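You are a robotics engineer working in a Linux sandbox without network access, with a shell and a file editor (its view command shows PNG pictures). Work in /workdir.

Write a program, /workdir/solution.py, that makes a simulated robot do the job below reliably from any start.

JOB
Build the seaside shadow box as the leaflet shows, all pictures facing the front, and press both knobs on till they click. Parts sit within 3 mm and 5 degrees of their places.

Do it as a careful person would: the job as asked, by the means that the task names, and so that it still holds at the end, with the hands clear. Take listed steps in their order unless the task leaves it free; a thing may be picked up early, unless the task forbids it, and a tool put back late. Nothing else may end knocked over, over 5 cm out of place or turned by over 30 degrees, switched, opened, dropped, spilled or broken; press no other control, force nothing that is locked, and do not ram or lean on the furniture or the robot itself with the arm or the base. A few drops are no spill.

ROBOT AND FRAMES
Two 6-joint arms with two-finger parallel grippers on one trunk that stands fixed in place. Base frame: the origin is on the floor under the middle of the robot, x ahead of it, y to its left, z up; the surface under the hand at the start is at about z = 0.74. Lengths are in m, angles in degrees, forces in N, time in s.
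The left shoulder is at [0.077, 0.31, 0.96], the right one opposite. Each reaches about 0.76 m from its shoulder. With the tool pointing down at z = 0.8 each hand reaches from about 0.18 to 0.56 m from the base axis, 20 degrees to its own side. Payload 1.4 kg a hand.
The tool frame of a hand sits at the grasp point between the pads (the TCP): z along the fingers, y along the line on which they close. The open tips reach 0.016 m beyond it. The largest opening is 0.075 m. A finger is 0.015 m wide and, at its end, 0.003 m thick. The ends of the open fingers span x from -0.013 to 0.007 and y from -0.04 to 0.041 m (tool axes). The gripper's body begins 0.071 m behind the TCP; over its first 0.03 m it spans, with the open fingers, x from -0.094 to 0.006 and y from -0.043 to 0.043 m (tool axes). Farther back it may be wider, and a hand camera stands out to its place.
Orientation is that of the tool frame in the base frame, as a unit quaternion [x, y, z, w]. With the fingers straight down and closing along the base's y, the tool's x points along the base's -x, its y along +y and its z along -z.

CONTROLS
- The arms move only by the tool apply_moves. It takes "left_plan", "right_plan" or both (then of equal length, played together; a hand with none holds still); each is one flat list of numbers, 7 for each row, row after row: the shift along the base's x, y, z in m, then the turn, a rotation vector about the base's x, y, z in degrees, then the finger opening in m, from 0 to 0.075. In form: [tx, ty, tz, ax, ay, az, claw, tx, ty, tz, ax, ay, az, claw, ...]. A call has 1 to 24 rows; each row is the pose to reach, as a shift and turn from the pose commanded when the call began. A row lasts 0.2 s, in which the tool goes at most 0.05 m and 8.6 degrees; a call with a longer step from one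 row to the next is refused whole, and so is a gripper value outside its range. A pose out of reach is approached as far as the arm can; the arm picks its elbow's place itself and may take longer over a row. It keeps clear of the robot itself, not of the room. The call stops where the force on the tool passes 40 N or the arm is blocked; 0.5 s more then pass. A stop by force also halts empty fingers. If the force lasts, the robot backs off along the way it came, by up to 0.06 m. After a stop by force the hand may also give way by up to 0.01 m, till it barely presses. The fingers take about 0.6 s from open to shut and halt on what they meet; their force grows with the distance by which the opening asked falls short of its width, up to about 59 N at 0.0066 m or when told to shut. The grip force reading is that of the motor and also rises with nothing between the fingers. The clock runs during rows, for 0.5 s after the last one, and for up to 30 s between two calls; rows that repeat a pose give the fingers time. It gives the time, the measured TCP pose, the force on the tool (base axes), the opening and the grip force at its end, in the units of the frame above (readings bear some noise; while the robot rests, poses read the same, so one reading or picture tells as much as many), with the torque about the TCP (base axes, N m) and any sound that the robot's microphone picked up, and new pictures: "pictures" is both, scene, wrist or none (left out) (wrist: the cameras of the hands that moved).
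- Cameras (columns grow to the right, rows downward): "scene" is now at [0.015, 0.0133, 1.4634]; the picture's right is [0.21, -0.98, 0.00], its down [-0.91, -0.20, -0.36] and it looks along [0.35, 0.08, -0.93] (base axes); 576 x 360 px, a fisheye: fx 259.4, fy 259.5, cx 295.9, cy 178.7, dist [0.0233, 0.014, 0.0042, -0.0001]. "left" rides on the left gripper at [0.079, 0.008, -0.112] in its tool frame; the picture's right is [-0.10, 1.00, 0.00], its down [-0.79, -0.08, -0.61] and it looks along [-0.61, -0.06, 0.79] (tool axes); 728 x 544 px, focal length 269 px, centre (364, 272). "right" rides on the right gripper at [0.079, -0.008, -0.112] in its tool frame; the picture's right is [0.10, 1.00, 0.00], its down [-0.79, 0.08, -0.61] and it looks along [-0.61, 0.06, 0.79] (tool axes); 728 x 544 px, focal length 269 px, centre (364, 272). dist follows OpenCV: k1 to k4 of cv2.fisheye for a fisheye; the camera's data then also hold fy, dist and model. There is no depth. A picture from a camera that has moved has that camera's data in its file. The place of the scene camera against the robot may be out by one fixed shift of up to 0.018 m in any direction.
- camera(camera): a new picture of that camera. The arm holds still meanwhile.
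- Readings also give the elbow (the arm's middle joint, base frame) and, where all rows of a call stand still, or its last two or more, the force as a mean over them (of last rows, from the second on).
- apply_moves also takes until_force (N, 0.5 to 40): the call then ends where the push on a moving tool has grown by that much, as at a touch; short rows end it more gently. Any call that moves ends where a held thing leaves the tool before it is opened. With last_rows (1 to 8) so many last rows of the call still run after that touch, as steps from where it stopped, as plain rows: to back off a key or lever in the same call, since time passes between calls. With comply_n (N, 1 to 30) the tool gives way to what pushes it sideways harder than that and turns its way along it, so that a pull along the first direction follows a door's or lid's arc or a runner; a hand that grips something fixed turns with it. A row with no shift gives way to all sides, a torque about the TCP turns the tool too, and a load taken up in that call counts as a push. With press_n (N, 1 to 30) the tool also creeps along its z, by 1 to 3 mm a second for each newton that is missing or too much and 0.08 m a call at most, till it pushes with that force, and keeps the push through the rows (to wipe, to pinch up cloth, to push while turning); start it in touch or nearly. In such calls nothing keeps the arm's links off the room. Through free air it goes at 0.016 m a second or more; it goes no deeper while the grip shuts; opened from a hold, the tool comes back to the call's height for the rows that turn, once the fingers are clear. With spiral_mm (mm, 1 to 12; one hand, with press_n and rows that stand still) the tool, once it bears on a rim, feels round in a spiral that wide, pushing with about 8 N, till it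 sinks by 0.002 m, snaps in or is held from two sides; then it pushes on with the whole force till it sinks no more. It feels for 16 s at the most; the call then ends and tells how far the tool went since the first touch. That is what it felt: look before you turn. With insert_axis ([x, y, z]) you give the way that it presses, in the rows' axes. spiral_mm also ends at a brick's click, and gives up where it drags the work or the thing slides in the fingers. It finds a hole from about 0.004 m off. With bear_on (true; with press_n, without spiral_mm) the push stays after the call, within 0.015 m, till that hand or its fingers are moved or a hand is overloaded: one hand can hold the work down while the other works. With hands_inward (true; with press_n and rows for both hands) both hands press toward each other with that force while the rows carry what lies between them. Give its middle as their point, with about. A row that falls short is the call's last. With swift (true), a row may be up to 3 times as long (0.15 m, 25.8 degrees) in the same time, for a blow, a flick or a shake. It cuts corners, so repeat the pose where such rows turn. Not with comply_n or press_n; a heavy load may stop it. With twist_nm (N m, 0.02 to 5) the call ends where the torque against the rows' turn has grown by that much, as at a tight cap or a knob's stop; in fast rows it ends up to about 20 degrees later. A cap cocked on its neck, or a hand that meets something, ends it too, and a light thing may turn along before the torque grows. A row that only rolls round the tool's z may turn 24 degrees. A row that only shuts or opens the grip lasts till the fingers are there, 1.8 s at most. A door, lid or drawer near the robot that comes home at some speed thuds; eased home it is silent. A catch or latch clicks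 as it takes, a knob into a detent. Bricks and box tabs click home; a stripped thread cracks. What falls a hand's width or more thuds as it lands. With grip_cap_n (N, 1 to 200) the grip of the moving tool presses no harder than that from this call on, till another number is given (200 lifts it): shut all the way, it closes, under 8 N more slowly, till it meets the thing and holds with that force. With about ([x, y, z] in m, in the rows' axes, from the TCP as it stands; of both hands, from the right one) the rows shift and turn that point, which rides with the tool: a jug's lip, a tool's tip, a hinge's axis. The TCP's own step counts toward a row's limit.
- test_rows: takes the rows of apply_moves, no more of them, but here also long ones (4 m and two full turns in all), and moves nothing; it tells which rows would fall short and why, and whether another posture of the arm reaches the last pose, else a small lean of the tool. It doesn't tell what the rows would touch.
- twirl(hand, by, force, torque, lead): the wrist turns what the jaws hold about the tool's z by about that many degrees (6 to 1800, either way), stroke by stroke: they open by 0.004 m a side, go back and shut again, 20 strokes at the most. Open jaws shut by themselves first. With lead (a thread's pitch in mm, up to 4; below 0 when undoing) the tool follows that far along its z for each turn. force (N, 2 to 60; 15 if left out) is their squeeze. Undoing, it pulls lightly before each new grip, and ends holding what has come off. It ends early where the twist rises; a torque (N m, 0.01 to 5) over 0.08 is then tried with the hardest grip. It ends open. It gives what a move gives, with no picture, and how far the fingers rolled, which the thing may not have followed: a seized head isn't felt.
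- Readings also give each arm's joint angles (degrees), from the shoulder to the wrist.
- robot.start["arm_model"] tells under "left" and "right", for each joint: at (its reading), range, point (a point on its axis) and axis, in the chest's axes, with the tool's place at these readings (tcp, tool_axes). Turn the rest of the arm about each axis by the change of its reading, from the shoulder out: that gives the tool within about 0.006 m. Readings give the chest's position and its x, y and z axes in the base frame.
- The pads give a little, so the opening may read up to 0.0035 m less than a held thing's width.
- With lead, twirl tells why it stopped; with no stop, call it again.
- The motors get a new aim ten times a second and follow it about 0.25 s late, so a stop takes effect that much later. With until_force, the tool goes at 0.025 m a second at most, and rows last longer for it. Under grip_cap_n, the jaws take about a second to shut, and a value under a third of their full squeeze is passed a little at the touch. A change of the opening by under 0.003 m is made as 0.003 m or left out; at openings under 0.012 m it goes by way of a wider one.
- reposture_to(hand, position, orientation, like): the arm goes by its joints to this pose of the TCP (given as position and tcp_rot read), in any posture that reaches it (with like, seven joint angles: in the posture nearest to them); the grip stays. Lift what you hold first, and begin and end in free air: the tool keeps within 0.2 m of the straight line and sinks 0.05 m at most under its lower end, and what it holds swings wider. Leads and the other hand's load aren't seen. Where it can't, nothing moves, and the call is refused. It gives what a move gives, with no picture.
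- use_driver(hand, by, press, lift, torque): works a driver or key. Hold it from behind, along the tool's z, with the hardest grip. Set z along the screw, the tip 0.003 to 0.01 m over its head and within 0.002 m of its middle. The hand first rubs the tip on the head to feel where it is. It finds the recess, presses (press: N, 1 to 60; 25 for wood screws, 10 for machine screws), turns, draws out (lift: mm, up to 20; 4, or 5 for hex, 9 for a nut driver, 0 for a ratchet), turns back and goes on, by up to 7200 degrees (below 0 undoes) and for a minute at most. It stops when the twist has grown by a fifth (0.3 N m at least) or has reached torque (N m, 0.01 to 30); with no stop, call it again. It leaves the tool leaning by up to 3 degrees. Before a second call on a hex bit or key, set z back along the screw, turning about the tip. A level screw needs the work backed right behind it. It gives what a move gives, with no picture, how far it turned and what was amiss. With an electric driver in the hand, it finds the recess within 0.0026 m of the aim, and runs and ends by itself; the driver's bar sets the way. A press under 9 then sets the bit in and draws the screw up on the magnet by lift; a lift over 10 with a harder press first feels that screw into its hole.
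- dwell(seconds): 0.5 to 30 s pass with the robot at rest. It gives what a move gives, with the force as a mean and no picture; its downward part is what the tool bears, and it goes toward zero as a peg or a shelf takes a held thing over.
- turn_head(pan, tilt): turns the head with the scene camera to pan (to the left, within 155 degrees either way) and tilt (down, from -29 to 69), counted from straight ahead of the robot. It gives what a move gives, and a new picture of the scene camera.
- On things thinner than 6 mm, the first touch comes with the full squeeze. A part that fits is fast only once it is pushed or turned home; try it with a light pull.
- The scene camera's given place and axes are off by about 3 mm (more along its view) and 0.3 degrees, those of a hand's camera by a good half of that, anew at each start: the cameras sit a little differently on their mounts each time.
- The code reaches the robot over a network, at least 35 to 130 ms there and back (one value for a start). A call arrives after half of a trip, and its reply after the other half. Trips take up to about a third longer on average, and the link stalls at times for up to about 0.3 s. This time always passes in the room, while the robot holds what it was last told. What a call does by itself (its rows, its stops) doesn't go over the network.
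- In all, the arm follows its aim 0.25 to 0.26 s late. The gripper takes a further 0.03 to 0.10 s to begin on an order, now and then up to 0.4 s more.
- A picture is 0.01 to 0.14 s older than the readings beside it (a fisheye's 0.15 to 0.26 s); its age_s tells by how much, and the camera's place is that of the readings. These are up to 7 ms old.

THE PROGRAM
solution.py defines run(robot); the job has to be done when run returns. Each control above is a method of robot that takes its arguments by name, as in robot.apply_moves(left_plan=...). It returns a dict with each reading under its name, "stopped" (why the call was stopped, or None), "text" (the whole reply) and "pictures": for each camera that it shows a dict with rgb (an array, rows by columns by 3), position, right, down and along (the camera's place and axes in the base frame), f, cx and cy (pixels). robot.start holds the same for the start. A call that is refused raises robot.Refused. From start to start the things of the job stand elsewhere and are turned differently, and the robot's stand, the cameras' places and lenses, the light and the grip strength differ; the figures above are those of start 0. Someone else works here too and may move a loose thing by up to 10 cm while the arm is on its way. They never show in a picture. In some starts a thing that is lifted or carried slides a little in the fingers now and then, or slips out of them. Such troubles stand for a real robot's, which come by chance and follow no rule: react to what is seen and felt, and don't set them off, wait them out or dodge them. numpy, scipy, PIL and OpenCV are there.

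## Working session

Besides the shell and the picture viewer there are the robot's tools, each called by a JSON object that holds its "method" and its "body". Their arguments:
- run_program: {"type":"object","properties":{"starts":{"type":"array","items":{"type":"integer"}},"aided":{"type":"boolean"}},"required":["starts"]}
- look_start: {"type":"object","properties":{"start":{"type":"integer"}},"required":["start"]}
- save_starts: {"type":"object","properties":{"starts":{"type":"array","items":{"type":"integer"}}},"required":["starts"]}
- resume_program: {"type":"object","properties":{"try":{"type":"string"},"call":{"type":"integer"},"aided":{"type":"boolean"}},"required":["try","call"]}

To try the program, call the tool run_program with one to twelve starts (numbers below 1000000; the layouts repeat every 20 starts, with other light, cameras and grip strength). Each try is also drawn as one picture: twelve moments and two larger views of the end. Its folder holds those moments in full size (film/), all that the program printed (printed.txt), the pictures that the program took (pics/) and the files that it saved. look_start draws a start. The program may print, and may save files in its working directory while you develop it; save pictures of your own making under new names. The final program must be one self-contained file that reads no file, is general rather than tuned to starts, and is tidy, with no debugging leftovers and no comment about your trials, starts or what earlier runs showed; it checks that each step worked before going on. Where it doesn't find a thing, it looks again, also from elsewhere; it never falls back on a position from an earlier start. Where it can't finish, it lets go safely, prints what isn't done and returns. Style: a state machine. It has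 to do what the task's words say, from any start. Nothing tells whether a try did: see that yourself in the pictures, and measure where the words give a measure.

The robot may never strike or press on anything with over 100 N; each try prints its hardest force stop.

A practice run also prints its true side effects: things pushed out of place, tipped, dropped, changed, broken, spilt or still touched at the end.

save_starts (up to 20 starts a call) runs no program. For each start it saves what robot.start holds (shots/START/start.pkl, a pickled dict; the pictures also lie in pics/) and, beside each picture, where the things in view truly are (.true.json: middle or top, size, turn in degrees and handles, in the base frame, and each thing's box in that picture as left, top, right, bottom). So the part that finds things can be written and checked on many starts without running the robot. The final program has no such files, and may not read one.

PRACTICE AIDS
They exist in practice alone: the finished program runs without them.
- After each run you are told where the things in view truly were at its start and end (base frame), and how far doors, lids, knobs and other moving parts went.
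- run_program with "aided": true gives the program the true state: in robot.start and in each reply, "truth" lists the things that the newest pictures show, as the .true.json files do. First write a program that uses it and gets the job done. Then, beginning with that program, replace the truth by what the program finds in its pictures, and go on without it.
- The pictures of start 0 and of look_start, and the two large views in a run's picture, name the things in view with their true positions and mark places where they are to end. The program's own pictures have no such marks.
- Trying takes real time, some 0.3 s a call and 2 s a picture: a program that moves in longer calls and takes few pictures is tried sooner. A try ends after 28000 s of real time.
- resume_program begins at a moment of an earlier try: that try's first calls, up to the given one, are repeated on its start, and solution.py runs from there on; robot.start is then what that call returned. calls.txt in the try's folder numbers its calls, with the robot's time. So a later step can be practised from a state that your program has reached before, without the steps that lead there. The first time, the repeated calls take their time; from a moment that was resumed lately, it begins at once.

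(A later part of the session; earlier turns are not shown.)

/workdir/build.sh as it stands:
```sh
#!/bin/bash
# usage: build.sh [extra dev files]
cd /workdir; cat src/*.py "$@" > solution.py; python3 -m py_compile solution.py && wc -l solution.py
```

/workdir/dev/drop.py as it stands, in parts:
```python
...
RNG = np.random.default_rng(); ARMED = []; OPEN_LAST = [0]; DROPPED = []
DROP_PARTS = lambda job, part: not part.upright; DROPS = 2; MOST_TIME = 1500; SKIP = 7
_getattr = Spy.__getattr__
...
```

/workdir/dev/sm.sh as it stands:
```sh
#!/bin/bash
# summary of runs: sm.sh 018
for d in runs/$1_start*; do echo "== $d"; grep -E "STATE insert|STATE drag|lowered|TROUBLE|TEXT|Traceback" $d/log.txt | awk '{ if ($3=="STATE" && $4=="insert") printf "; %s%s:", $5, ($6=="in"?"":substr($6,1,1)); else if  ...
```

```bash
cd /workdir; grep -n "def snap" -A12 dev/dbg.py | cut -c1-260; bash dev/sm.sh 049 | cut -c1-330; for r in 278 282; do n=$(grep -m1 TROUBLE runs/049_start$r/log.txt | awk '{print $1}'); awk -v n=$n '$1>=n-4 && $1<=n+14' runs/049_start$r/log.txt | cut -c1-170; echo; done
```

```text
31:def snapshot(job):
32-    b = job.belief; idx = {id(t): i for i, t in enumerate(b.things)}
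33-    return dict(spread=b.spread.copy(), things=[{k: (idx.get(id(v)) if k == "parent" else v) for k, v in vars(t).items() if k in ("parent", "local", "offsets", "reading", "angles", "places", "slopes", "side", "clasp", "fallen")} for t in b.things],
34-                unknown=[idx[id(t)] for t in job.kit.unknown], eyes=[a.side for a in job.eyes], borrowed={idx[id(t)]: v for t, v in job.borrowed.items()}, holders={idx[id(p)]: p.holder for p in job.kit.parts}, fitting=job.fitting and (job.fitting.arm.side, 
35-                arms={s: {k: v for k, v in vars(a).items() if k in ("mount", "command", "opening", "width", "sag", "friction", "clicks")} for s, a in job.arms.items()},
36-                job={k: v for k, v in vars(job).items() if isinstance(v, (int, float, tuple, np.ndarray, str)) or v is None}, mover=idx.get(id(job.mover)), part=idx.get(id(job.part)), pinched=[idx[id(t)] for t in job.pinched], call=CALLS[0])
37-def unsnap(job, s):
38-    b = job.belief; b.spread = s["spread"].copy()
39-    for t, v in zip(b.things, s["things"]):
40-        vars(t).update(v); t.parent = None if v["parent"] is None else b.things[v["parent"]]
41-    job.eyes = [job.arms[k] for k in s["eyes"]]; job.borrowed = {b.things[i]: v for i, v in s["borrowed"].items()}
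42-    for i, v in s["holders"].items(): b.things[i].holder = v
43-    f = s["fitting"]
== runs/049_start272
 [drag]; surf: 0.7; beachh: -0.2; boat: 1.0; wave: 0.5; pier: -0.2; lighthouse: 1.7; bigw: -0.1; lefts: 0.5; rights: 2.4; sky: 0.4; pane: 1.2; topf: 0.5; frontk: 1.3 snap; backk: 1.9 snap
 558 1173 END todo []
== runs/049_start273
 [drag]; surf: 1.2; beachh: 0.6; boat: -0.1; wave: 0.6; pier: -0.2; lighthouse: 0.7; bigw: -0.8; bigw: 0.1; lefts: -0.5; rights: 0.8; sky: 0.8; pane: 0.6; topf: 0.3; frontk: 1.9 snap; backk: 2.1 snap
 575 1166 END todo []
== runs/049_start274
 [drag]; surf: 0.9; beachh: 0.8; boat: 1.3; wave: 0.3; wave: 1.6; pier: 0.1; lighthouse: 9.8 0.7; bigw: -0.2; lefts: 0.9; rights: -0.2; sky: 1.1; pane: -0.0; topf: 0.1; frontk: 1.4 snap; backk: 1.1 snap
 608 1266 END todo []
== runs/049_start275
 [drag]; surf: 1.0; beachh: 1.1; boat: -0.5; wave: 1.3; pier: 0.1; lighthouse: 0.5; bigw: 0.6; lefts: -0.0; rights: 0.2 [drag]; sky: -1.0; pane: -0.4; topf: -0.1; frontk: 1.3 snap; backk: 1.8 snap
 593 1288 END todo []
== runs/049_start276
 [drag]; surf: 1.5; beachh: 1.3; boat: 0.5; wave: 0.5; pier: -0.2; lighthouse: 1.8; bigw: 0.3; lefts: -0.4; rights: 0.5; sky: 0.1; pane: 0.8; bigw: -0.1; topf: 0.3; frontk: snap -0.1; backk: 0.7 snap
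 585 1236 END todo []
== runs/049_start277
 [drag]; surf: 0.7; beachh: 0.6; boat: 0.2; wave: 0.2; pier: -0.1; lighthouse: 1.0; bigw: -0.1; lefts: 0.2; rights: 0.5; sky: 0.1; pane: -0.2; topf: 0.4; frontk: 11.4 2.8 snap; backk: 0.7 snap
 578 1252 END todo []
== runs/049_start278
; surf: 0.7; beachh: 0.4; boat: 1.3; wave: 0.9; pier: 9.0 0.4; lighthouse: 0.7; bigw: 0.8; lefts: 0.2; rights: 0.0; sky: 0.6; pane: 0.1; topf: 0.9 !T@472; frontk: 0.3 snap; backk: 3.0 snap
 537 1107 END todo []
== runs/049_start279
 [drag]; surf: 1.4; beachh: 0.6; boat: 0.9; wave: 0.3; pier: 0.7; lighthouse: 1.2; bigw: 2.0 2.4 1.5 [drag]; lefts: 0.2; rights: 0.0 [drag] [drag]; sky: -0.3; pane: 0.3; topf: -0.3; frontk: 1.8 snap; backk: 1.2 snap
 620 1247 END todo []
== runs/049_start280
 [drag]; surf: 0.9; beachh: 10.4 2.6 0.5; boat: 0.8; wave: 0.4; pier: 0.6; lighthouse: 0.8; bigw: 0.4; lefts: 0.4; rights: 2.0; sky: 0.8; pane: 0.1; topf: 0.6; frontk: 0.6 snap; backk: 1.4 snap
 568 1196 END todo []
== runs/049_start281
 [drag]; surf: 0.6; beachh: 1.0; boat: 1.3; wave: 0.6; pier: 1.2; lighthouse: 1.7; bigw: -0.2 [drag]; lefts: 0.6; rights: -0.0; sky: 1.1; pane: 0.6; topf: -0.3; frontk: 1.1 snap; backk: 1.4 snap
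 567 1227 END todo []
== runs/049_start282
 [drag]; surf: 0.6; beachh: 0.5; boat: 1.8; wave: 0.3; pier: 0.3; lighthouse: 0.9; bigw: 0.5; lefts: 0.6; rights: 0.3; sky: 0.3; pane: 0.9 txt@488 !T@489; topf: -0.1; frontk: 1.3 snap; backk: 0.3 snap
 597 1247 END todo []
== runs/049_start283
 [drag]; surf: 0.5; beachh: 0.5; boat: 2.3 0.4; wave: 0.8; pier: 0.2; lighthouse: 0.6; bigw: -0.0; lefts: 0.9; rights: 0.6; sky: 0.7; pane: 0.6; topf: 0.4; frontk: -0.1 -2.1 snap; backk: 1.1 snap
 550 1163 END todo []
 468  988   glide (1.1 1.0 0.8)(0.2 -0.1 -0.0) w38.2 F(0.2 -0.3 -0.3) T(0.02 -0.01 -0.05)
 468  988 STATE inspect top frame 
 469  989   look#133R box  500:0.66:0.84 d2.2 (0.2 -0.1 0.4)(0.1 0.0 -0.1) err(-1 -1 0) y-0.7 t0/0 
 469  989     spot top frame 500:0.90 d2.2 (-0.2 0.2 -0.8)(0.3 0.3 0.0) err(-1 -2 -1) y0.4 t0/0 => (-0.2 0.2 -0.5)(0.3 0.3 0.0)
 469  990 STATE pick front knob x0 lean0 yaw-120
 471  996   reach right (0.408 -0.481 0.796) (0.6 -0.2 -2.3)(0.1 0.1 -0.0) q (-20 42 91 52 89 -80) off (-0.0 -0.3 0.5 -4.9 0.6 -0.2) w42.2
 472  997   look#134R panel board  500:0.92:0.93 d2.8 (3.4 -1.7 -1.2)(-0.2 -0.9 -0.2) err(-1 -3 -1) y0.3 t0/0 
 472  997   seek front knob False (0.407 -0.482 0.747) 0 err(67 -9 -1) y64.0 t0/0
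 472  997     spot front knob 139:0.00 d0.7 (0.0 0.0 0.0)(0.0 0.0 0.0) err(67 -9 -1) y64.0 t0/0 => 
 472  997 TROUBLE the front knob is not in sight
 472  997 STATE recover front knob 
 473  998   jaws 22.1 (0.1 -0.1 -0.0)(-0.0 -0.0 0.0) F(0.3 0.3 0.1) T(0.00 0.00 0.04)
 474  998   jaws 42.2 (0.1 0.2 0.2)(0.0 0.0 0.0) F(-0.2 0.1 0.8) T(0.00 -0.01 0.01)
 474  998 STATE survey front knob 
 476 1002   reach right (0.186 -0.480 0.990) (1.7 -0.8 -1.7)(0.3 -0.2 0.2) q (-51 1 102 83 90 4) off (0.0 -0.3 0.5 -4.9 0.3 -0.2) w42.2
 477 1004   seek front knob True (0.483 -0.444 0.747) -0 err(143 29 -1) y64.0 t0/0
 477 1006 STATE pick front knob x-0 lean0 yaw-105
 479 1009   reach right (0.483 -0.443 0.796) (-0.3 -0.2 -1.0)(-0.1 0.1 0.2) q (-12 53 71 61 90 -87) off (0.1 -0.3 0.5 -4.9 0.3 -0.2) w42.2
 480 1011   look#136R panel board  500:0.94:0.96 d3.8 (-0.3 0.8 -0.8)(-0.0 -0.5 0.2) err(-1 -3 -1) y0.3 t0/0 
 480 1011     spot front knob 135:1.00 d2.4 (-1.0 1.2 0.0)(0.0 -0.0 0.0) err(-1 -3 -1) y83.0 t0/0 => 
 480 1011   settle 0 (1.9 0.6 -1.2)(-0.2 0.6 0.3) -> (1.9 0.6 -1.2)(-0.2 0.6 0.3)
 481 1012   glide (0.1 1.0 -1.9)(0.2 0.2 0.0) w42.2 F(0.3 -0.5 -0.8) T(0.04 0.01 0.05)
 482 1013   look#137R panel board  500:0.94:0.96 d1.3 (-0.1 -0.2 -0.1)(-0.1 -0.1 -0.0) err(-1 -3 -1) y0.3 t0/0 
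 482 1013     spot front knob 156:0.96 d0.8 (-0.5 0.1 -0.0)(0.0 -0.0 0.0) err(-2 -3 -1) y83.0 t0/0 => 
 483 1014   settle 1 (-0.0 1.6 -3.9)(0.3 0.3 0.0) -> (0.1 0.5 -1.3)(0.1 0.3 -0.1)
 484 1015   jaws 16.8 (0.2 0.3 2.1)(-0.2 0.0 0.0) F(-1.0 0.2 0.8) T(0.01 -0.02 0.01)
 485 1016   glide (0.4 -1.5 3.6)(-0.4 0.0 -0.0) w16.8 F(0.3 -0.3 -1.0) T(-0.01 -0.04 0.03)
 485 1016 STATE carry front knob 

 485 1020   settle 2 (-0.9 0.5 -2.8)(0.0 0.2 0.1) -> (-1.1 0.1 -0.2)(0.0 0.1 -0.0)
 486 1021   jaws 13.3 (-0.6 -0.2 -0.7)(0.0 -0.1 0.0) F(1.1 0.2 -0.5) T(0.00 0.01 -0.04)
 487 1022   glide (-0.3 -0.4 -0.7)(0.0 0.2 0.0) w13.3 F(-0.6 0.6 -1.6) T(-0.01 -0.02 0.00)
 487 1022 STATE carry top frame 
 488 1023    TEXT ['stopped in row 4 (right hand): the held thing left the tool; the commanded pose is now the measured one']
 489 1024 TROUBLE the right arm was stopped: stopped in row 4 (right hand): the held thing left the tool; the commanded pose is now the measured one
 489 1024 STATE recover top frame 
 490 1025   jaws 22.0 (-0.1 -0.1 -0.2)(-0.2 0.0 0.0) F(-0.1 0.1 -0.2) T(0.00 0.00 0.00)
 491 1025   jaws 0.0 (0.0 0.0 0.0)(0.0 0.0 -0.0) F(0.0 0.2 -0.1) T(0.01 -0.01 0.02)
 492 1026   jaws 11.9 (-0.1 -0.0 0.0)(0.0 0.0 0.0) F(-0.1 -0.0 -0.1) T(0.03 0.01 0.03)
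 492 1026 STATE survey top frame 
 493 1027   reach right (0.186 -0.480 0.990) (1.4 2.5 -0.4)(0.3 -0.2 0.7) q (-57 -1 104 78 88 0) off (0.7 -0.1 0.4 -0.2 2.5 -1.4) w11.9
 494 1029 STATE rummage top frame 
 496 1032   reach right (0.258 -0.367 0.949) (-0.0 -0.0 -0.7)(0.4 -0.2 0.1) q (-22 -14 123 69 71 -74) off (0.7 -0.1 0.4 -0.2 2.5 -1.4) w11.9
 497 1033   look#130R panel board  500:0.94:0.91 d3.4 (1.9 1.0 -0.2)(-0.3 -0.9 0.2) err(3 1 -1) y-0.4 t0/0 BAD:wave 36:0.13
 497 1049     rummage False top frame at (0.299 -0.299 0.760) yaw2 tilt0 err(2 1 -1) y0.6 t0/0 16s
 499 1056   reach right (0.276 -0.225 0.948) (-1.1 1.7 0.9)(0.5 -0.9 -0.3) q (18 -11 121 71 103 100) off (0.7 -0.0 0.3 -0.1 2.2 -1.3) w11.9
 500 1057   look#131R panel board  500:0.90:0.89 d2.2 (-1.8 -0.6 -1.7)(-0.3 0.3 0.1) err(3 1 -1) y-0.5 t0/0 
 500 1082     rummage True top frame at (0.300 -0.298 0.760) yaw1 tilt0 err(3 2 -1) y0.5 t0/0 24s
 500 1082 STATE pick top frame x0 lean0 yaw180
 502 1089   reach right (0.301 -0.298 0.805) (0.7 -0.7 0.4)(0.1 -0.4 -0.1) q (-1 17 129 34 88 -0) off (0.7 -0.1 0.3 -0.1 2.3 -1.3) w38.1
 503 1091   look#132R panel board  500:0.90:0.88 d3.1 (1.7 -1.8 -0.9)(-0.2 -0.0 -0.3) err(3 1 -1) y-0.5 t0/0 BAD:big wheel 45:0.36
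 503 1091     spot top frame 500:0.96 d5.5 (-0.8 -0.5 0.8)(-0.3 0.2 -0.0) err(2 1 -1) y0.5 t0/0 => (-76.3 -212.2 -97.0)(-0.3 0.1 -13.4)
 503 1091   settle 0 (-1.1 -2.2 0.3)(-0.2 -0.0 -0.4) -> (-1.1 -2.2 0.3)(-0.2 -0.0 -0.4)
```

```bash
cd /workdir; sed -i 's/job={k: v for k, v in vars(job).items() if isinstance(v, (int, float, tuple, np.ndarray, str)) or v is None}/job={k: v for k, v in vars(job).items() if k != "mishaps" and (isinstance(v, (int, float, tuple, np.ndarray, str)) or v is None)}/' dev/dbg.py
for d in runs/0[1-4]*_start*; do f=$d/log.txt; [ -f $f ] || continue; awk -v d=$d '/STATE/{st=$0} /DROP/{inj=$1} /TROUBLE.*(left the tool|slipped out)/{ if (!(inj && $1-inj<3)) print d, "|", st, "|", $1, substr($0,index($0,"TROUBLE")+8,70)}' $f; done | cut -c1-200; ls -d runs/0[1-4]*_start* | wc -l; grep -l "left the tool\|slipped" runs/040*/printed.txt
```

```text
runs/012_start3 |   28   76 STATE insert surf  | 30 the left arm was stopped: stopped in row 13 (left hand): the held thin
runs/026_start36 |  449 1359 STATE carry top frame  | 451 the right arm was stopped: stopped in row 4 (right hand): the held thi
runs/027_start42 |  519 1409 STATE carry back knob  | 521 the right arm was stopped: stopped in row 6 (right hand): the held thi
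runs/027_start45 |  471 1432 STATE carry top frame  | 473 the right arm was stopped: stopped in row 10 (right hand): the held th
runs/035_start74 |  522 1564 STATE carry back knob  | 524 the right arm was stopped: stopped in row 8 (right hand): the held thi
runs/035_start75 |  534 1604 STATE carry back knob  | 536 the right arm was stopped: stopped in row 16 (right hand): the held th
runs/039_start99 |  511 1476 STATE carry top frame  | 513 the right arm was stopped: stopped in row 8 (right hand): the held thi
runs/042_start204 |  452  940 STATE pick top frame x0 lean-15 yaw180 | 460 the right arm was stopped: stopped in row 7 (right hand): the held thi
runs/042_start206 |  219  504 STATE carry lighthouse  | 222 the left arm was stopped: stopped in row 4 (left hand): the held thing
runs/042_start211 |  392  816 STATE carry sky  | 396 the right arm was stopped: stopped in row 6 (right hand): the held thi
runs/049_start282 |  487 1022 STATE carry top frame  | 489 the right arm was stopped: stopped in row 4 (right hand): the held thi
194
```

```bash
cd /workdir; sed -i 's/DROP_PARTS = lambda job, part: not part.upright; DROPS = 2; MOST_TIME = 1500; SKIP = 7/DROP_PARTS = lambda job, part: part.upright and RNG.random() < 0.4; DROPS = 1; MOST_TIME = 1350; SKIP = 0/' dev/drop.py; grep -n "^DROP_PARTS" dev/drop.py; ./build.sh dev/dbg.py dev/drop.py
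```

```text
5:DROP_PARTS = lambda job, part: part.upright and RNG.random() < 0.4; DROPS = 1; MOST_TIME = 1350; SKIP = 0
3422 solution.py
```

{"method": "run_program", "body": {"starts": [284,285,286,287,288,289,290,291], "aided": true}}

```text
start 284: the program ran to its end; ended at 1331 s after 533 calls; force stops 0; side effects: sb pane is still touched; picture: runs/050_start284/film.png
truly, at the start (base frame, m): shadow box frame middle [0.462, 0.087, 0.8], turned -83.0 degrees; surf cutout middle [0.344, 0.413, 0.76], turned -91.0 degrees; beach hut cutout middle [0.341, 0.266, 0.77], turned -91.0 degrees; boat cutout middle [0.396, 0.265, 0.778], turned -91.0 degrees; wave cutout middle [0.399, 0.412, 0.765], turned -91.0 degrees; pier cutout middle [0.46, 0.423, 0.778], turned -91.0 degrees; lighthouse cutout middle [0.456, 0.253, 0.791], turned -91.0 degrees; big wheel cutout middle [0.458, 0.333, 0.791], turned -91.0 degrees; striped side panel middle [0.534, 0.413, 0.792], turned -91.0 degrees; striped side panel middle [0.532, 0.281, 0.792], turned -91.0 degrees; sky panel middle [0.52, -0.203, 0.792], turned -91.0 degrees; clear pane middle [0.465, -0.201, 0.792], turned -91.0 degrees; top frame middle [0.298, -0.136, 0.764], turned -105.0 degrees; corner knob middle [0.318, -0.333, 0.756], turned -91.0 degrees; corner knob middle [0.383, -0.335, 0.756], turned -91.0 degrees; panel board middle [0.405, -0.23, 0.75], turned -91.0 degrees
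truly, at the end (base frame, m): shadow box frame middle [0.343, 0.045, 0.8], turned 173.0 degrees; surf cutout middle [0.348, 0.081, 0.766], turned 173.0 degrees; beach hut cutout middle [0.381, 0.058, 0.776], turned 173.0 degrees; boat cutout middle [0.308, 0.069, 0.784], turned 173.0 degrees; wave cutout middle [0.343, 0.044, 0.771], turned 173.0 degrees; lighthouse cutout middle [0.294, 0.033, 0.797], turned 173.0 degrees; big wheel cutout middle [0.336, 0.012, 0.797], turned 173.0 degrees; striped side panel middle [0.478, 0.193, 0.748], turned -161.0 degrees; striped side panel middle [0.425, 0.036, 0.798], turned -97.0 degrees; sky panel middle [0.337, -0.011, 0.798], turned 173.0 degrees; clear pane middle [0.434, -0.222, 0.844], turned -131.0 degrees; top frame middle [0.298, -0.136, 0.764], turned -105.0 degrees; corner knob middle [0.318, -0.333, 0.756], turned -91.0 degrees; panel board middle [0.405, -0.23, 0.75], turned -91.0 degrees; eyelet tin middle [0.565, -0.475, 0.755], turned -84.0 degrees; shadow box leaflet middle [0.709, 0.15, 0.873], turned -90.0 degrees
Trouble: injected drop.
Trouble: injected drop.
Trouble: the fallen right side panel cannot be gripped.
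Not done: right side panel, sky, pane, top frame, front knob, back knob.
Trouble: injected drop.
Trouble: the right arm was stopped: stopped in row 4 (right hand): the held thing left the tool; the commanded pose is now the measured one.
Trouble: injected drop.
left: 4 real 1357 s

start 285: the program ran to its end; ended at 1385 s after 568 calls; force stops 0; side effects: none; picture: runs/050_start285/film.png
truly, at the start (base frame, m): shadow box frame middle [0.423, -0.071, 0.8], turned 174.0 degrees; surf cutout middle [0.279, 0.316, 0.76], turned -91.0 degrees; beach hut cutout middle [0.277, 0.169, 0.77], turned -91.0 degrees; boat cutout middle [0.332, 0.168, 0.778], turned -91.0 degrees; wave cutout middle [0.334, 0.315, 0.765], turned -91.0 degrees; pier cutout middle [0.394, 0.328, 0.778], turned -91.0 degrees; lighthouse cutout middle [0.392, 0.158, 0.791], turned -91.0 degrees; big wheel cutout middle [0.393, 0.238, 0.791], turned -91.0 degrees; striped side panel middle [0.469, 0.318, 0.792], turned -91.0 degrees; striped side panel middle [0.467, 0.186, 0.792], turned -91.0 degrees; sky panel middle [0.501, -0.283, 0.792], turned -84.0 degrees; clear pane middle [0.447, -0.289, 0.792], turned -84.0 degrees; top frame middle [0.251, -0.322, 0.763], turned 96.0 degrees; corner knob middle [0.304, -0.456, 0.756], turned -33.0 degrees; corner knob middle [0.38, -0.431, 0.756], turned -84.0 degrees; cutout board middle [0.383, 0.253, 0.75], turned -91.0 degrees
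truly, at the end (base frame, m): shadow box frame middle [0.344, -0.032, 0.8], turned -141.0 degrees; surf cutout middle [0.321, -0.003, 0.766], turned -141.0 degrees; beach hut cutout middle [0.36, 0.005, 0.776], turned -141.0 degrees; boat cutout middle [0.304, -0.042, 0.784], turned -142.0 degrees; wave cutout middle [0.344, -0.032, 0.771], turned -142.0 degrees; pier cutout middle [0.381, -0.027, 0.784], turned -142.0 degrees; lighthouse cutout middle [0.319, -0.078, 0.797], turned -141.0 degrees; big wheel cutout middle [0.364, -0.063, 0.797], turned -141.0 degrees; striped side panel middle [0.206, 0.031, 0.742], turned 87.0 degrees; striped side panel middle [0.408, 0.02, 0.798], turned -52.0 degrees; sky panel middle [0.379, -0.075, 0.798], turned -141.0 degrees; clear pane middle [0.447, -0.289, 0.792], turned -84.0 degrees; top frame middle [0.251, -0.322, 0.763], turned 96.0 degrees; corner knob middle [0.304, -0.456, 0.756], turned -33.0 degrees; corner knob middle [0.38, -0.431, 0.756], turned -84.0 degrees; cutout board middle [0.383, 0.253, 0.75], turned -91.0 degrees
Trouble: injected drop.
Trouble: injected drop.
Trouble: injected drop.
Trouble: injected drop.
Trouble: injected drop.
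Trouble: the fallen right side panel cannot be gripped.
Not done: right side panel, sky, pane, top frame, front knob, back knob.
Trouble: injected drop.
left: 4 real 1363 s

start 286: the program ran to its end; ended at 1158 s after 387 calls; force stops 0; side effects: none; picture: runs/050_start286/film.png
truly, at the start (base frame, m): shadow box frame middle [0.512, -0.172, 0.8], turned 32.0 degrees; surf cutout middle [0.377, 0.203, 0.76], turned -88.0 degrees; beach hut cutout middle [0.383, 0.056, 0.77], turned -88.0 degrees; boat cutout middle [0.438, 0.059, 0.778], turned -88.0 degrees; wave cutout middle [0.432, 0.205, 0.765], turned -88.0 degrees; pier cutout middle [0.491, 0.221, 0.778], turned -88.0 degrees; lighthouse cutout middle [0.498, 0.051, 0.791], turned -88.0 degrees; big wheel cutout middle [0.495, 0.131, 0.791], turned -88.0 degrees; striped side panel middle [0.567, 0.215, 0.792], turned -88.0 degrees; striped side panel middle [0.572, 0.083, 0.792], turned -88.0 degrees; sky panel middle [0.584, -0.405, 0.792], turned -88.0 degrees; clear pane middle [0.529, -0.407, 0.792], turned -88.0 degrees; top frame middle [0.38, -0.392, 0.766], turned -177.0 degrees; corner knob middle [0.395, -0.567, 0.756], turned 34.0 degrees; corner knob middle [0.437, -0.558, 0.756], turned 23.0 degrees; panel board middle [0.47, -0.439, 0.75], turned -88.0 degrees
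truly, at the end (base frame, m): shadow box frame middle [0.393, -0.094, 0.8], turned 0.0 degrees; surf cutout middle [0.392, -0.13, 0.766], turned -1.0 degrees; beach hut cutout middle [0.357, -0.111, 0.776], turned 0.0 degrees; wave cutout middle [0.393, -0.093, 0.771], turned -1.0 degrees; pier cutout middle [0.361, -0.075, 0.784], turned 0.0 degrees; lighthouse cutout middle [0.432, 0.119, 0.749], turned -178.0 degrees; striped side panel middle [0.55, 0.217, 0.792], turned -87.0 degrees; striped side panel middle [0.417, 0.16, 0.758], turned -89.0 degrees; sky panel middle [0.584, -0.405, 0.792], turned -88.0 degrees; clear pane middle [0.529, -0.407, 0.792], turned -88.0 degrees; top frame middle [0.38, -0.392, 0.766], turned -177.0 degrees; corner knob middle [0.395, -0.567, 0.756], turned 34.0 degrees; corner knob middle [0.437, -0.558, 0.756], turned 23.0 degrees; cutout board middle [0.468, 0.147, 0.75], turned -87.0 degrees; shadow box leaflet middle [0.784, -0.024, 0.873], turned -84.0 degrees; panel board middle [0.47, -0.439, 0.75], turned -88.0 degrees
Trouble: injected drop.
Trouble: injected drop.
Trouble: the dropped lighthouse is not in sight.
Not done: lighthouse, big wheel, left side panel, right side panel, sky, pane, top frame, front knob, back knob.
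Trouble: injected drop.
Trouble: the dropped big wheel is not in sight.
Not done: big wheel, left side panel, right side panel, sky, pane, top frame, front knob, back knob.
Trouble: injected drop.
left: 7 real 1370 s

start 287: the program ran to its end; ended at 1436 s after 563 calls; force stops 0; side effects: none; picture: runs/050_start287/film.png
truly, at the start (base frame, m): shadow box frame middle [0.385, -0.056, 0.8], turned 139.0 degrees; surf cutout middle [0.233, 0.314, 0.76], turned -87.0 degrees; beach hut cutout middle [0.24, 0.167, 0.77], turned -87.0 degrees; boat cutout middle [0.295, 0.17, 0.778], turned -87.0 degrees; wave cutout middle [0.288, 0.317, 0.765], turned -87.0 degrees; pier cutout middle [0.347, 0.332, 0.778], turned -87.0 degrees; lighthouse cutout middle [0.355, 0.163, 0.791], turned -87.0 degrees; big wheel cutout middle [0.351, 0.243, 0.791], turned -87.0 degrees; striped side panel middle [0.422, 0.327, 0.792], turned -87.0 degrees; striped side panel middle [0.429, 0.195, 0.792], turned -87.0 degrees; sky panel middle [0.433, -0.336, 0.792], turned -83.0 degrees; clear pane middle [0.379, -0.343, 0.792], turned -83.0 degrees; top frame middle [0.238, -0.275, 0.761], turned 172.0 degrees; corner knob middle [0.315, -0.487, 0.756], turned -83.0 degrees; cutout board middle [0.341, 0.257, 0.75], turned -87.0 degrees; shadow box leaflet middle [0.617, -0.035, 0.873], turned -88.0 degrees
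truly, at the end (base frame, m): shadow box frame middle [0.319, -0.042, 0.8], turned 37.0 degrees; surf cutout middle [0.341, -0.07, 0.766], turned 37.0 degrees; beach hut cutout middle [0.28, 0.069, 0.742], turned -31.0 degrees; boat cutout middle [0.36, -0.032, 0.784], turned 37.0 degrees; wave cutout middle [0.241, 0.268, 0.755], turned -16.0 degrees; pier cutout middle [0.282, -0.045, 0.784], turned 37.0 degrees; lighthouse cutout middle [0.346, 0.004, 0.797], turned 37.0 degrees; big wheel cutout middle [0.301, -0.01, 0.797], turned 37.0 degrees; striped side panel middle [0.386, 0.008, 0.798], turned 127.0 degrees; striped side panel middle [0.254, -0.091, 0.798], turned -53.0 degrees; sky panel middle [0.433, -0.336, 0.792], turned -83.0 degrees; clear pane middle [0.379, -0.343, 0.792], turned -83.0 degrees; top frame middle [0.238, -0.275, 0.761], turned 172.0 degrees; corner knob middle [0.277, -0.491, 0.756], turned -63.0 degrees; corner knob middle [0.315, -0.487, 0.756], turned -83.0 degrees; shadow box leaflet middle [0.617, -0.035, 0.873], turned -88.0 degrees
Trouble: injected drop.
Trouble: the fingers closed to 0.0 mm on the beach huts.
Trouble: the fingers closed to 0.0 mm on the beach huts.
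Trouble: the fingers closed to 0.0 mm on the beach huts.
Trouble: the fingers closed to 0.0 mm on the beach huts.
Trouble: the fingers closed to 0.0 mm on the beach huts.
Not done: beach huts, boat, wave, pier, lighthouse, big wheel, left side panel, right side panel, sky, pane, top frame, front knob, back knob.
Trouble: injected drop.
Trouble: the fingers closed to 0.0 mm on the wave.
Trouble: the fallen wave cannot be gripped.
Not done: wave, pier, lighthouse, big wheel, left side panel, right side panel, sky, pane, top frame, front knob, back knob.
Trouble: injected drop.
left: 5 real 1381 s

start 288: the program ran to its end; ended at 1248 s after 465 calls; force stops 0; side effects: none; picture: runs/050_start288/film.png
truly, at the start (base frame, m): shadow box frame middle [0.475, 0.075, 0.8], turned -93.0 degrees; surf cutout middle [0.331, 0.394, 0.76], turned -92.0 degrees; beach hut cutout middle [0.326, 0.247, 0.77], turned -92.0 degrees; boat cutout middle [0.381, 0.245, 0.778], turned -92.0 degrees; wave cutout middle [0.386, 0.392, 0.765], turned -92.0 degrees; pier cutout middle [0.447, 0.403, 0.778], turned -92.0 degrees; lighthouse cutout middle [0.44, 0.233, 0.791], turned -92.0 degrees; big wheel cutout middle [0.443, 0.313, 0.791], turned -92.0 degrees; striped side panel middle [0.521, 0.391, 0.792], turned -92.0 degrees; striped side panel middle [0.516, 0.259, 0.792], turned -92.0 degrees; sky panel middle [0.557, -0.223, 0.792], turned -91.0 degrees; clear pane middle [0.502, -0.223, 0.792], turned -91.0 degrees; top frame middle [0.36, -0.192, 0.769], turned 129.0 degrees; corner knob middle [0.355, -0.356, 0.756], turned -91.0 degrees; corner knob middle [0.515, -0.339, 0.756], turned -171.0 degrees; cutout board middle [0.434,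 0.328, 0.75], turned -92.0 degrees
truly, at the end (base frame, m): shadow box frame middle [0.343, 0.059, 0.8], turned -91.0 degrees; surf cutout middle [0.307, 0.06, 0.766], turned -91.0 degrees; beach hut cutout middle [0.327, 0.095, 0.776], turned -91.0 degrees; boat cutout middle [0.362, 0.199, 0.765], turned -92.0 degrees; wave cutout middle [0.417, 0.279, 0.749], turned 91.0 degrees; lighthouse cutout middle [0.442, 0.233, 0.791], turned -92.0 degrees; big wheel cutout middle [0.38, 0.055, 0.797], turned -91.0 degrees; striped side panel middle [0.342, -0.023, 0.798], turned 179.0 degrees; striped side panel middle [0.345, 0.142, 0.798], turned -1.0 degrees; sky panel middle [0.399, 0.058, 0.798], turned -91.0 degrees; clear pane middle [0.287, 0.06, 0.798], turned -91.0 degrees; top frame middle [0.36, -0.192, 0.769], turned 129.0 degrees; corner knob middle [0.355, -0.356, 0.756], turned -91.0 degrees; corner knob middle [0.515, -0.339, 0.756], turned -171.0 degrees; cutout board middle [0.434, 0.328, 0.75], turned -92.0 degrees; panel board middle [0.442, -0.252, 0.75], turned -91.0 degrees
truly, parts that move: brown carton left bottom flap turns from 90 (shut) to 0 (open) degrees: 0 at the start, 0 to 0 on the way, 0 at the end
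Trouble: injected drop.
Trouble: injected drop.
Trouble: the dropped boat is not in sight.
Not done: boat, wave, pier, lighthouse, big wheel, left side panel, right side panel, sky, pane, top frame, front knob, back knob.
Trouble: injected drop.
Trouble: the fallen wave cannot be gripped.
Not done: wave, pier, lighthouse, big wheel, left side panel, right side panel, sky, pane, top frame, front knob, back knob.
Trouble: injected drop.
Trouble: the fallen pier cannot be gripped.
Not done: pier, lighthouse, big wheel, left side panel, right side panel, sky, pane, top frame, front knob, back knob.
Trouble: injected drop.
Trouble: the fallen lighthouse cannot be gripped.
Not done: lighthouse, big wheel, left side panel, right side panel, sky, pane, top frame, front knob, back knob.
left: 3 real 1369 s

start 289: the program ran to its end; ended at 1272 s after 494 calls; force stops 0; side effects: none; picture: runs/050_start289/film.png
truly, at the start (base frame, m): shadow box frame middle [0.456, -0.013, 0.8], turned -132.0 degrees; surf cutout middle [0.33, 0.399, 0.76], turned -89.0 degrees; beach hut cutout middle [0.332, 0.252, 0.77], turned -89.0 degrees; boat cutout middle [0.387, 0.253, 0.778], turned -89.0 degrees; wave cutout middle [0.385, 0.4, 0.765], turned -89.0 degrees; pier cutout middle [0.445, 0.413, 0.778], turned -89.0 degrees; lighthouse cutout middle [0.447, 0.243, 0.791], turned -89.0 degrees; big wheel cutout middle [0.446, 0.323, 0.791], turned -89.0 degrees; striped side panel middle [0.52, 0.405, 0.792], turned -89.0 degrees; striped side panel middle [0.522, 0.273, 0.792], turned -89.0 degrees; sky panel middle [0.539, -0.291, 0.792], turned -92.0 degrees; clear pane middle [0.484, -0.289, 0.792], turned -92.0 degrees; top frame middle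 [0.351, -0.221, 0.761], turned -179.0 degrees; corner knob middle [0.313, -0.416, 0.756], turned 60.0 degrees; corner knob middle [0.48, -0.417, 0.756], turned 9.0 degrees; cutout board middle [0.436, 0.338, 0.75], turned -89.0 degrees
truly, at the end (base frame, m): shadow box frame middle [0.365, -0.008, 0.8], turned -128.0 degrees; surf cutout middle [0.337, 0.015, 0.766], turned -128.0 degrees; beach hut cutout middle [0.374, 0.031, 0.776], turned -128.0 degrees; boat cutout middle [0.328, -0.027, 0.784], turned -128.0 degrees; wave cutout middle [0.366, -0.008, 0.771], turned -128.0 degrees; pier cutout middle [0.4, 0.005, 0.784], turned -128.0 degrees; lighthouse cutout middle [0.352, -0.059, 0.797], turned -128.0 degrees; big wheel cutout middle [0.392, -0.034, 0.797], turned -128.0 degrees; striped side panel middle [0.52, 0.405, 0.792], turned -89.0 degrees; striped side panel middle [0.417, 0.057, 0.798], turned -38.0 degrees; sky panel middle [0.539, -0.291, 0.792], turned -92.0 degrees; clear pane middle [0.484, -0.289, 0.792], turned -92.0 degrees; top frame middle [0.351, -0.221, 0.761], turned -179.0 degrees; corner knob middle [0.313, -0.416, 0.756], turned 60.0 degrees; corner knob middle [0.48, -0.417, 0.756], turned 9.0 degrees; shadow box leaflet middle [0.709, -0.004, 0.873], turned -93.0 degrees
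Trouble: injected drop.
Trouble: injected drop.
Trouble: injected drop.
Trouble: injected drop.
Trouble: injected drop.
left: 6 real 1372 s

start 290: the program ran to its end; ended at 1356 s after 506 calls; force stops 0; side effects: sb huts on the floor; picture: runs/050_start290/film.png
truly, at the start (base frame, m): shadow box frame middle [0.469, -0.101, 0.8], turned 57.0 degrees; surf cutout middle [0.373, 0.266, 0.76], turned -89.0 degrees; beach hut cutout middle [0.375, 0.119, 0.77], turned -89.0 degrees; boat cutout middle [0.43, 0.119, 0.778], turned -89.0 degrees; wave cutout middle [0.428, 0.266, 0.765], turned -89.0 degrees; pier cutout middle [0.488, 0.28, 0.778], turned -89.0 degrees; lighthouse cutout middle [0.49, 0.11, 0.791], turned -89.0 degrees; big wheel cutout middle [0.489, 0.19, 0.791], turned -89.0 degrees; striped side panel middle [0.563, 0.272, 0.792], turned -89.0 degrees; striped side panel middle [0.565, 0.14, 0.792], turned -89.0 degrees; sky panel middle [0.575, -0.397, 0.792], turned -89.0 degrees; clear pane middle [0.52, -0.399, 0.792], turned -89.0 degrees; top frame middle [0.4, -0.326, 0.761], turned 77.0 degrees; corner knob middle [0.379, -0.537, 0.756], turned -89.0 degrees; corner knob middle [0.488, -0.516, 0.756], turned 39.0 degrees; panel board middle [0.461, -0.43, 0.75], turned -89.0 degrees
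truly, at the end (base frame, m): shadow box frame middle [0.375, -0.052, 0.8], turned -1.0 degrees; surf cutout middle [0.416, -0.465, 0.755], turned 12.0 degrees; beach hut cutout middle [-0.424, 0.704, 0.03], turned -39.0 degrees; boat cutout middle [0.412, -0.07, 0.784], turned -1.0 degrees; wave cutout middle [0.374, -0.051, 0.771], turned -1.0 degrees; pier cutout middle [0.343, -0.032, 0.784], turned -1.0 degrees; lighthouse cutout middle [0.492, 0.11, 0.791], turned -89.0 degrees; big wheel cutout middle [0.49, 0.19, 0.791], turned -89.0 degrees; striped side panel middle [0.564, 0.272, 0.792], turned -89.0 degrees; striped side panel middle [0.566, 0.14, 0.792], turned -89.0 degrees; sky panel middle [0.575, -0.397, 0.792], turned -89.0 degrees; clear pane middle [0.52, -0.399, 0.792], turned -89.0 degrees; top frame middle [0.4, -0.326, 0.761], turned 77.0 degrees; corner knob middle [0.379, -0.537, 0.756], turned -89.0 degrees; corner knob middle [0.488, -0.516, 0.756], turned 39.0 degrees; panel board middle [0.461, -0.43, 0.75], turned -89.0 degrees
Trouble: injected drop.
Trouble: the surf is not in sight.
Trouble: the left arm was stopped: out of reach.
Trouble: the left arm was stopped: out of reach.
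Trouble: the left arm was stopped: out of reach.
Trouble: the left arm was stopped: out of reach.
Not done: surf, beach huts, boat, wave, pier, lighthouse, big wheel, left side panel, right side panel, sky, pane, top frame, front knob, back knob.
Trouble: injected drop.
Trouble: the dropped beach huts is not in sight.
Not done: beach huts, boat, wave, pier, lighthouse, big wheel, left side panel, right side panel, sky, pane, top frame, front knob, back knob.
Trouble: injected drop.
Trouble: injected drop.
left: 9 real 1389 s

start 291: the program ran to its end; ended at 1270 s after 466 calls; force stops 0; side effects: none; picture: runs/050_start291/film.png
truly, at the start (base frame, m): shadow box frame middle [0.479, -0.038, 0.8], turned -143.0 degrees; surf cutout middle [0.331, 0.301, 0.76], turned -86.0 degrees; beach hut cutout middle [0.342, 0.155, 0.77], turned -86.0 degrees; boat cutout middle [0.397, 0.159, 0.778], turned -86.0 degrees; wave cutout middle [0.386, 0.305, 0.765], turned -86.0 degrees; pier cutout middle [0.445, 0.323, 0.778], turned -86.0 degrees; lighthouse cutout middle [0.458, 0.153, 0.791], turned -86.0 degrees; big wheel cutout middle [0.452, 0.233, 0.791], turned -86.0 degrees; striped side panel middle [0.521, 0.319, 0.792], turned -86.0 degrees; striped side panel middle [0.53, 0.188, 0.792], turned -86.0 degrees; sky panel middle [0.55, -0.315, 0.792], turned -88.0 degrees; clear pane middle [0.495, -0.317, 0.792], turned -88.0 degrees; top frame middle [0.368, -0.277, 0.767], turned 148.0 degrees; corner knob middle [0.383, -0.443, 0.756], turned 168.0 degrees; corner knob middle [0.525, -0.453, 0.756], turned 142.0 degrees; cutout board middle [0.441, 0.247, 0.75], turned -86.0 degrees
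truly, at the end (base frame, m): shadow box frame middle [0.368, -0.019, 0.8], turned -141.0 degrees; surf cutout middle [0.351, -0.009, 0.774], turned -160.0 degrees; beach hut cutout middle [0.384, 0.019, 0.776], turned -141.0 degrees; boat cutout middle [0.33, -0.031, 0.784], turned -141.0 degrees; wave cutout middle [0.37, -0.02, 0.772], turned -141.0 degrees; pier cutout middle [0.405, -0.013, 0.784], turned -141.0 degrees; lighthouse cutout middle [0.323, -0.019, 0.793], turned -141.0 degrees; big wheel cutout middle [0.452, 0.233, 0.791], turned -86.0 degrees; striped side panel middle [0.522, 0.319, 0.793], turned -86.0 degrees; striped side panel middle [0.532, 0.188, 0.793], turned -86.0 degrees; sky panel middle [0.55, -0.315, 0.792], turned -88.0 degrees; clear pane middle [0.495, -0.317, 0.792], turned -88.0 degrees; top frame middle [0.368, -0.277, 0.767], turned 148.0 degrees; corner knob middle [0.383, -0.443, 0.756], turned 168.0 degrees; corner knob middle [0.525, -0.453, 0.756], turned 142.0 degrees; panel board middle [0.436, -0.349, 0.75], turned -88.0 degrees
Trouble: injected drop.
Trouble: injected drop.
Trouble: injected drop.
Trouble: the fingers closed to 10.9 mm on the lighthouse.
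Trouble: the lighthouse is not in sight.
Trouble: the fingers closed to 34.7 mm on the lighthouse.
Trouble: the fingers closed to 34.3 mm on the lighthouse.
left: 9 real 1351 s
```

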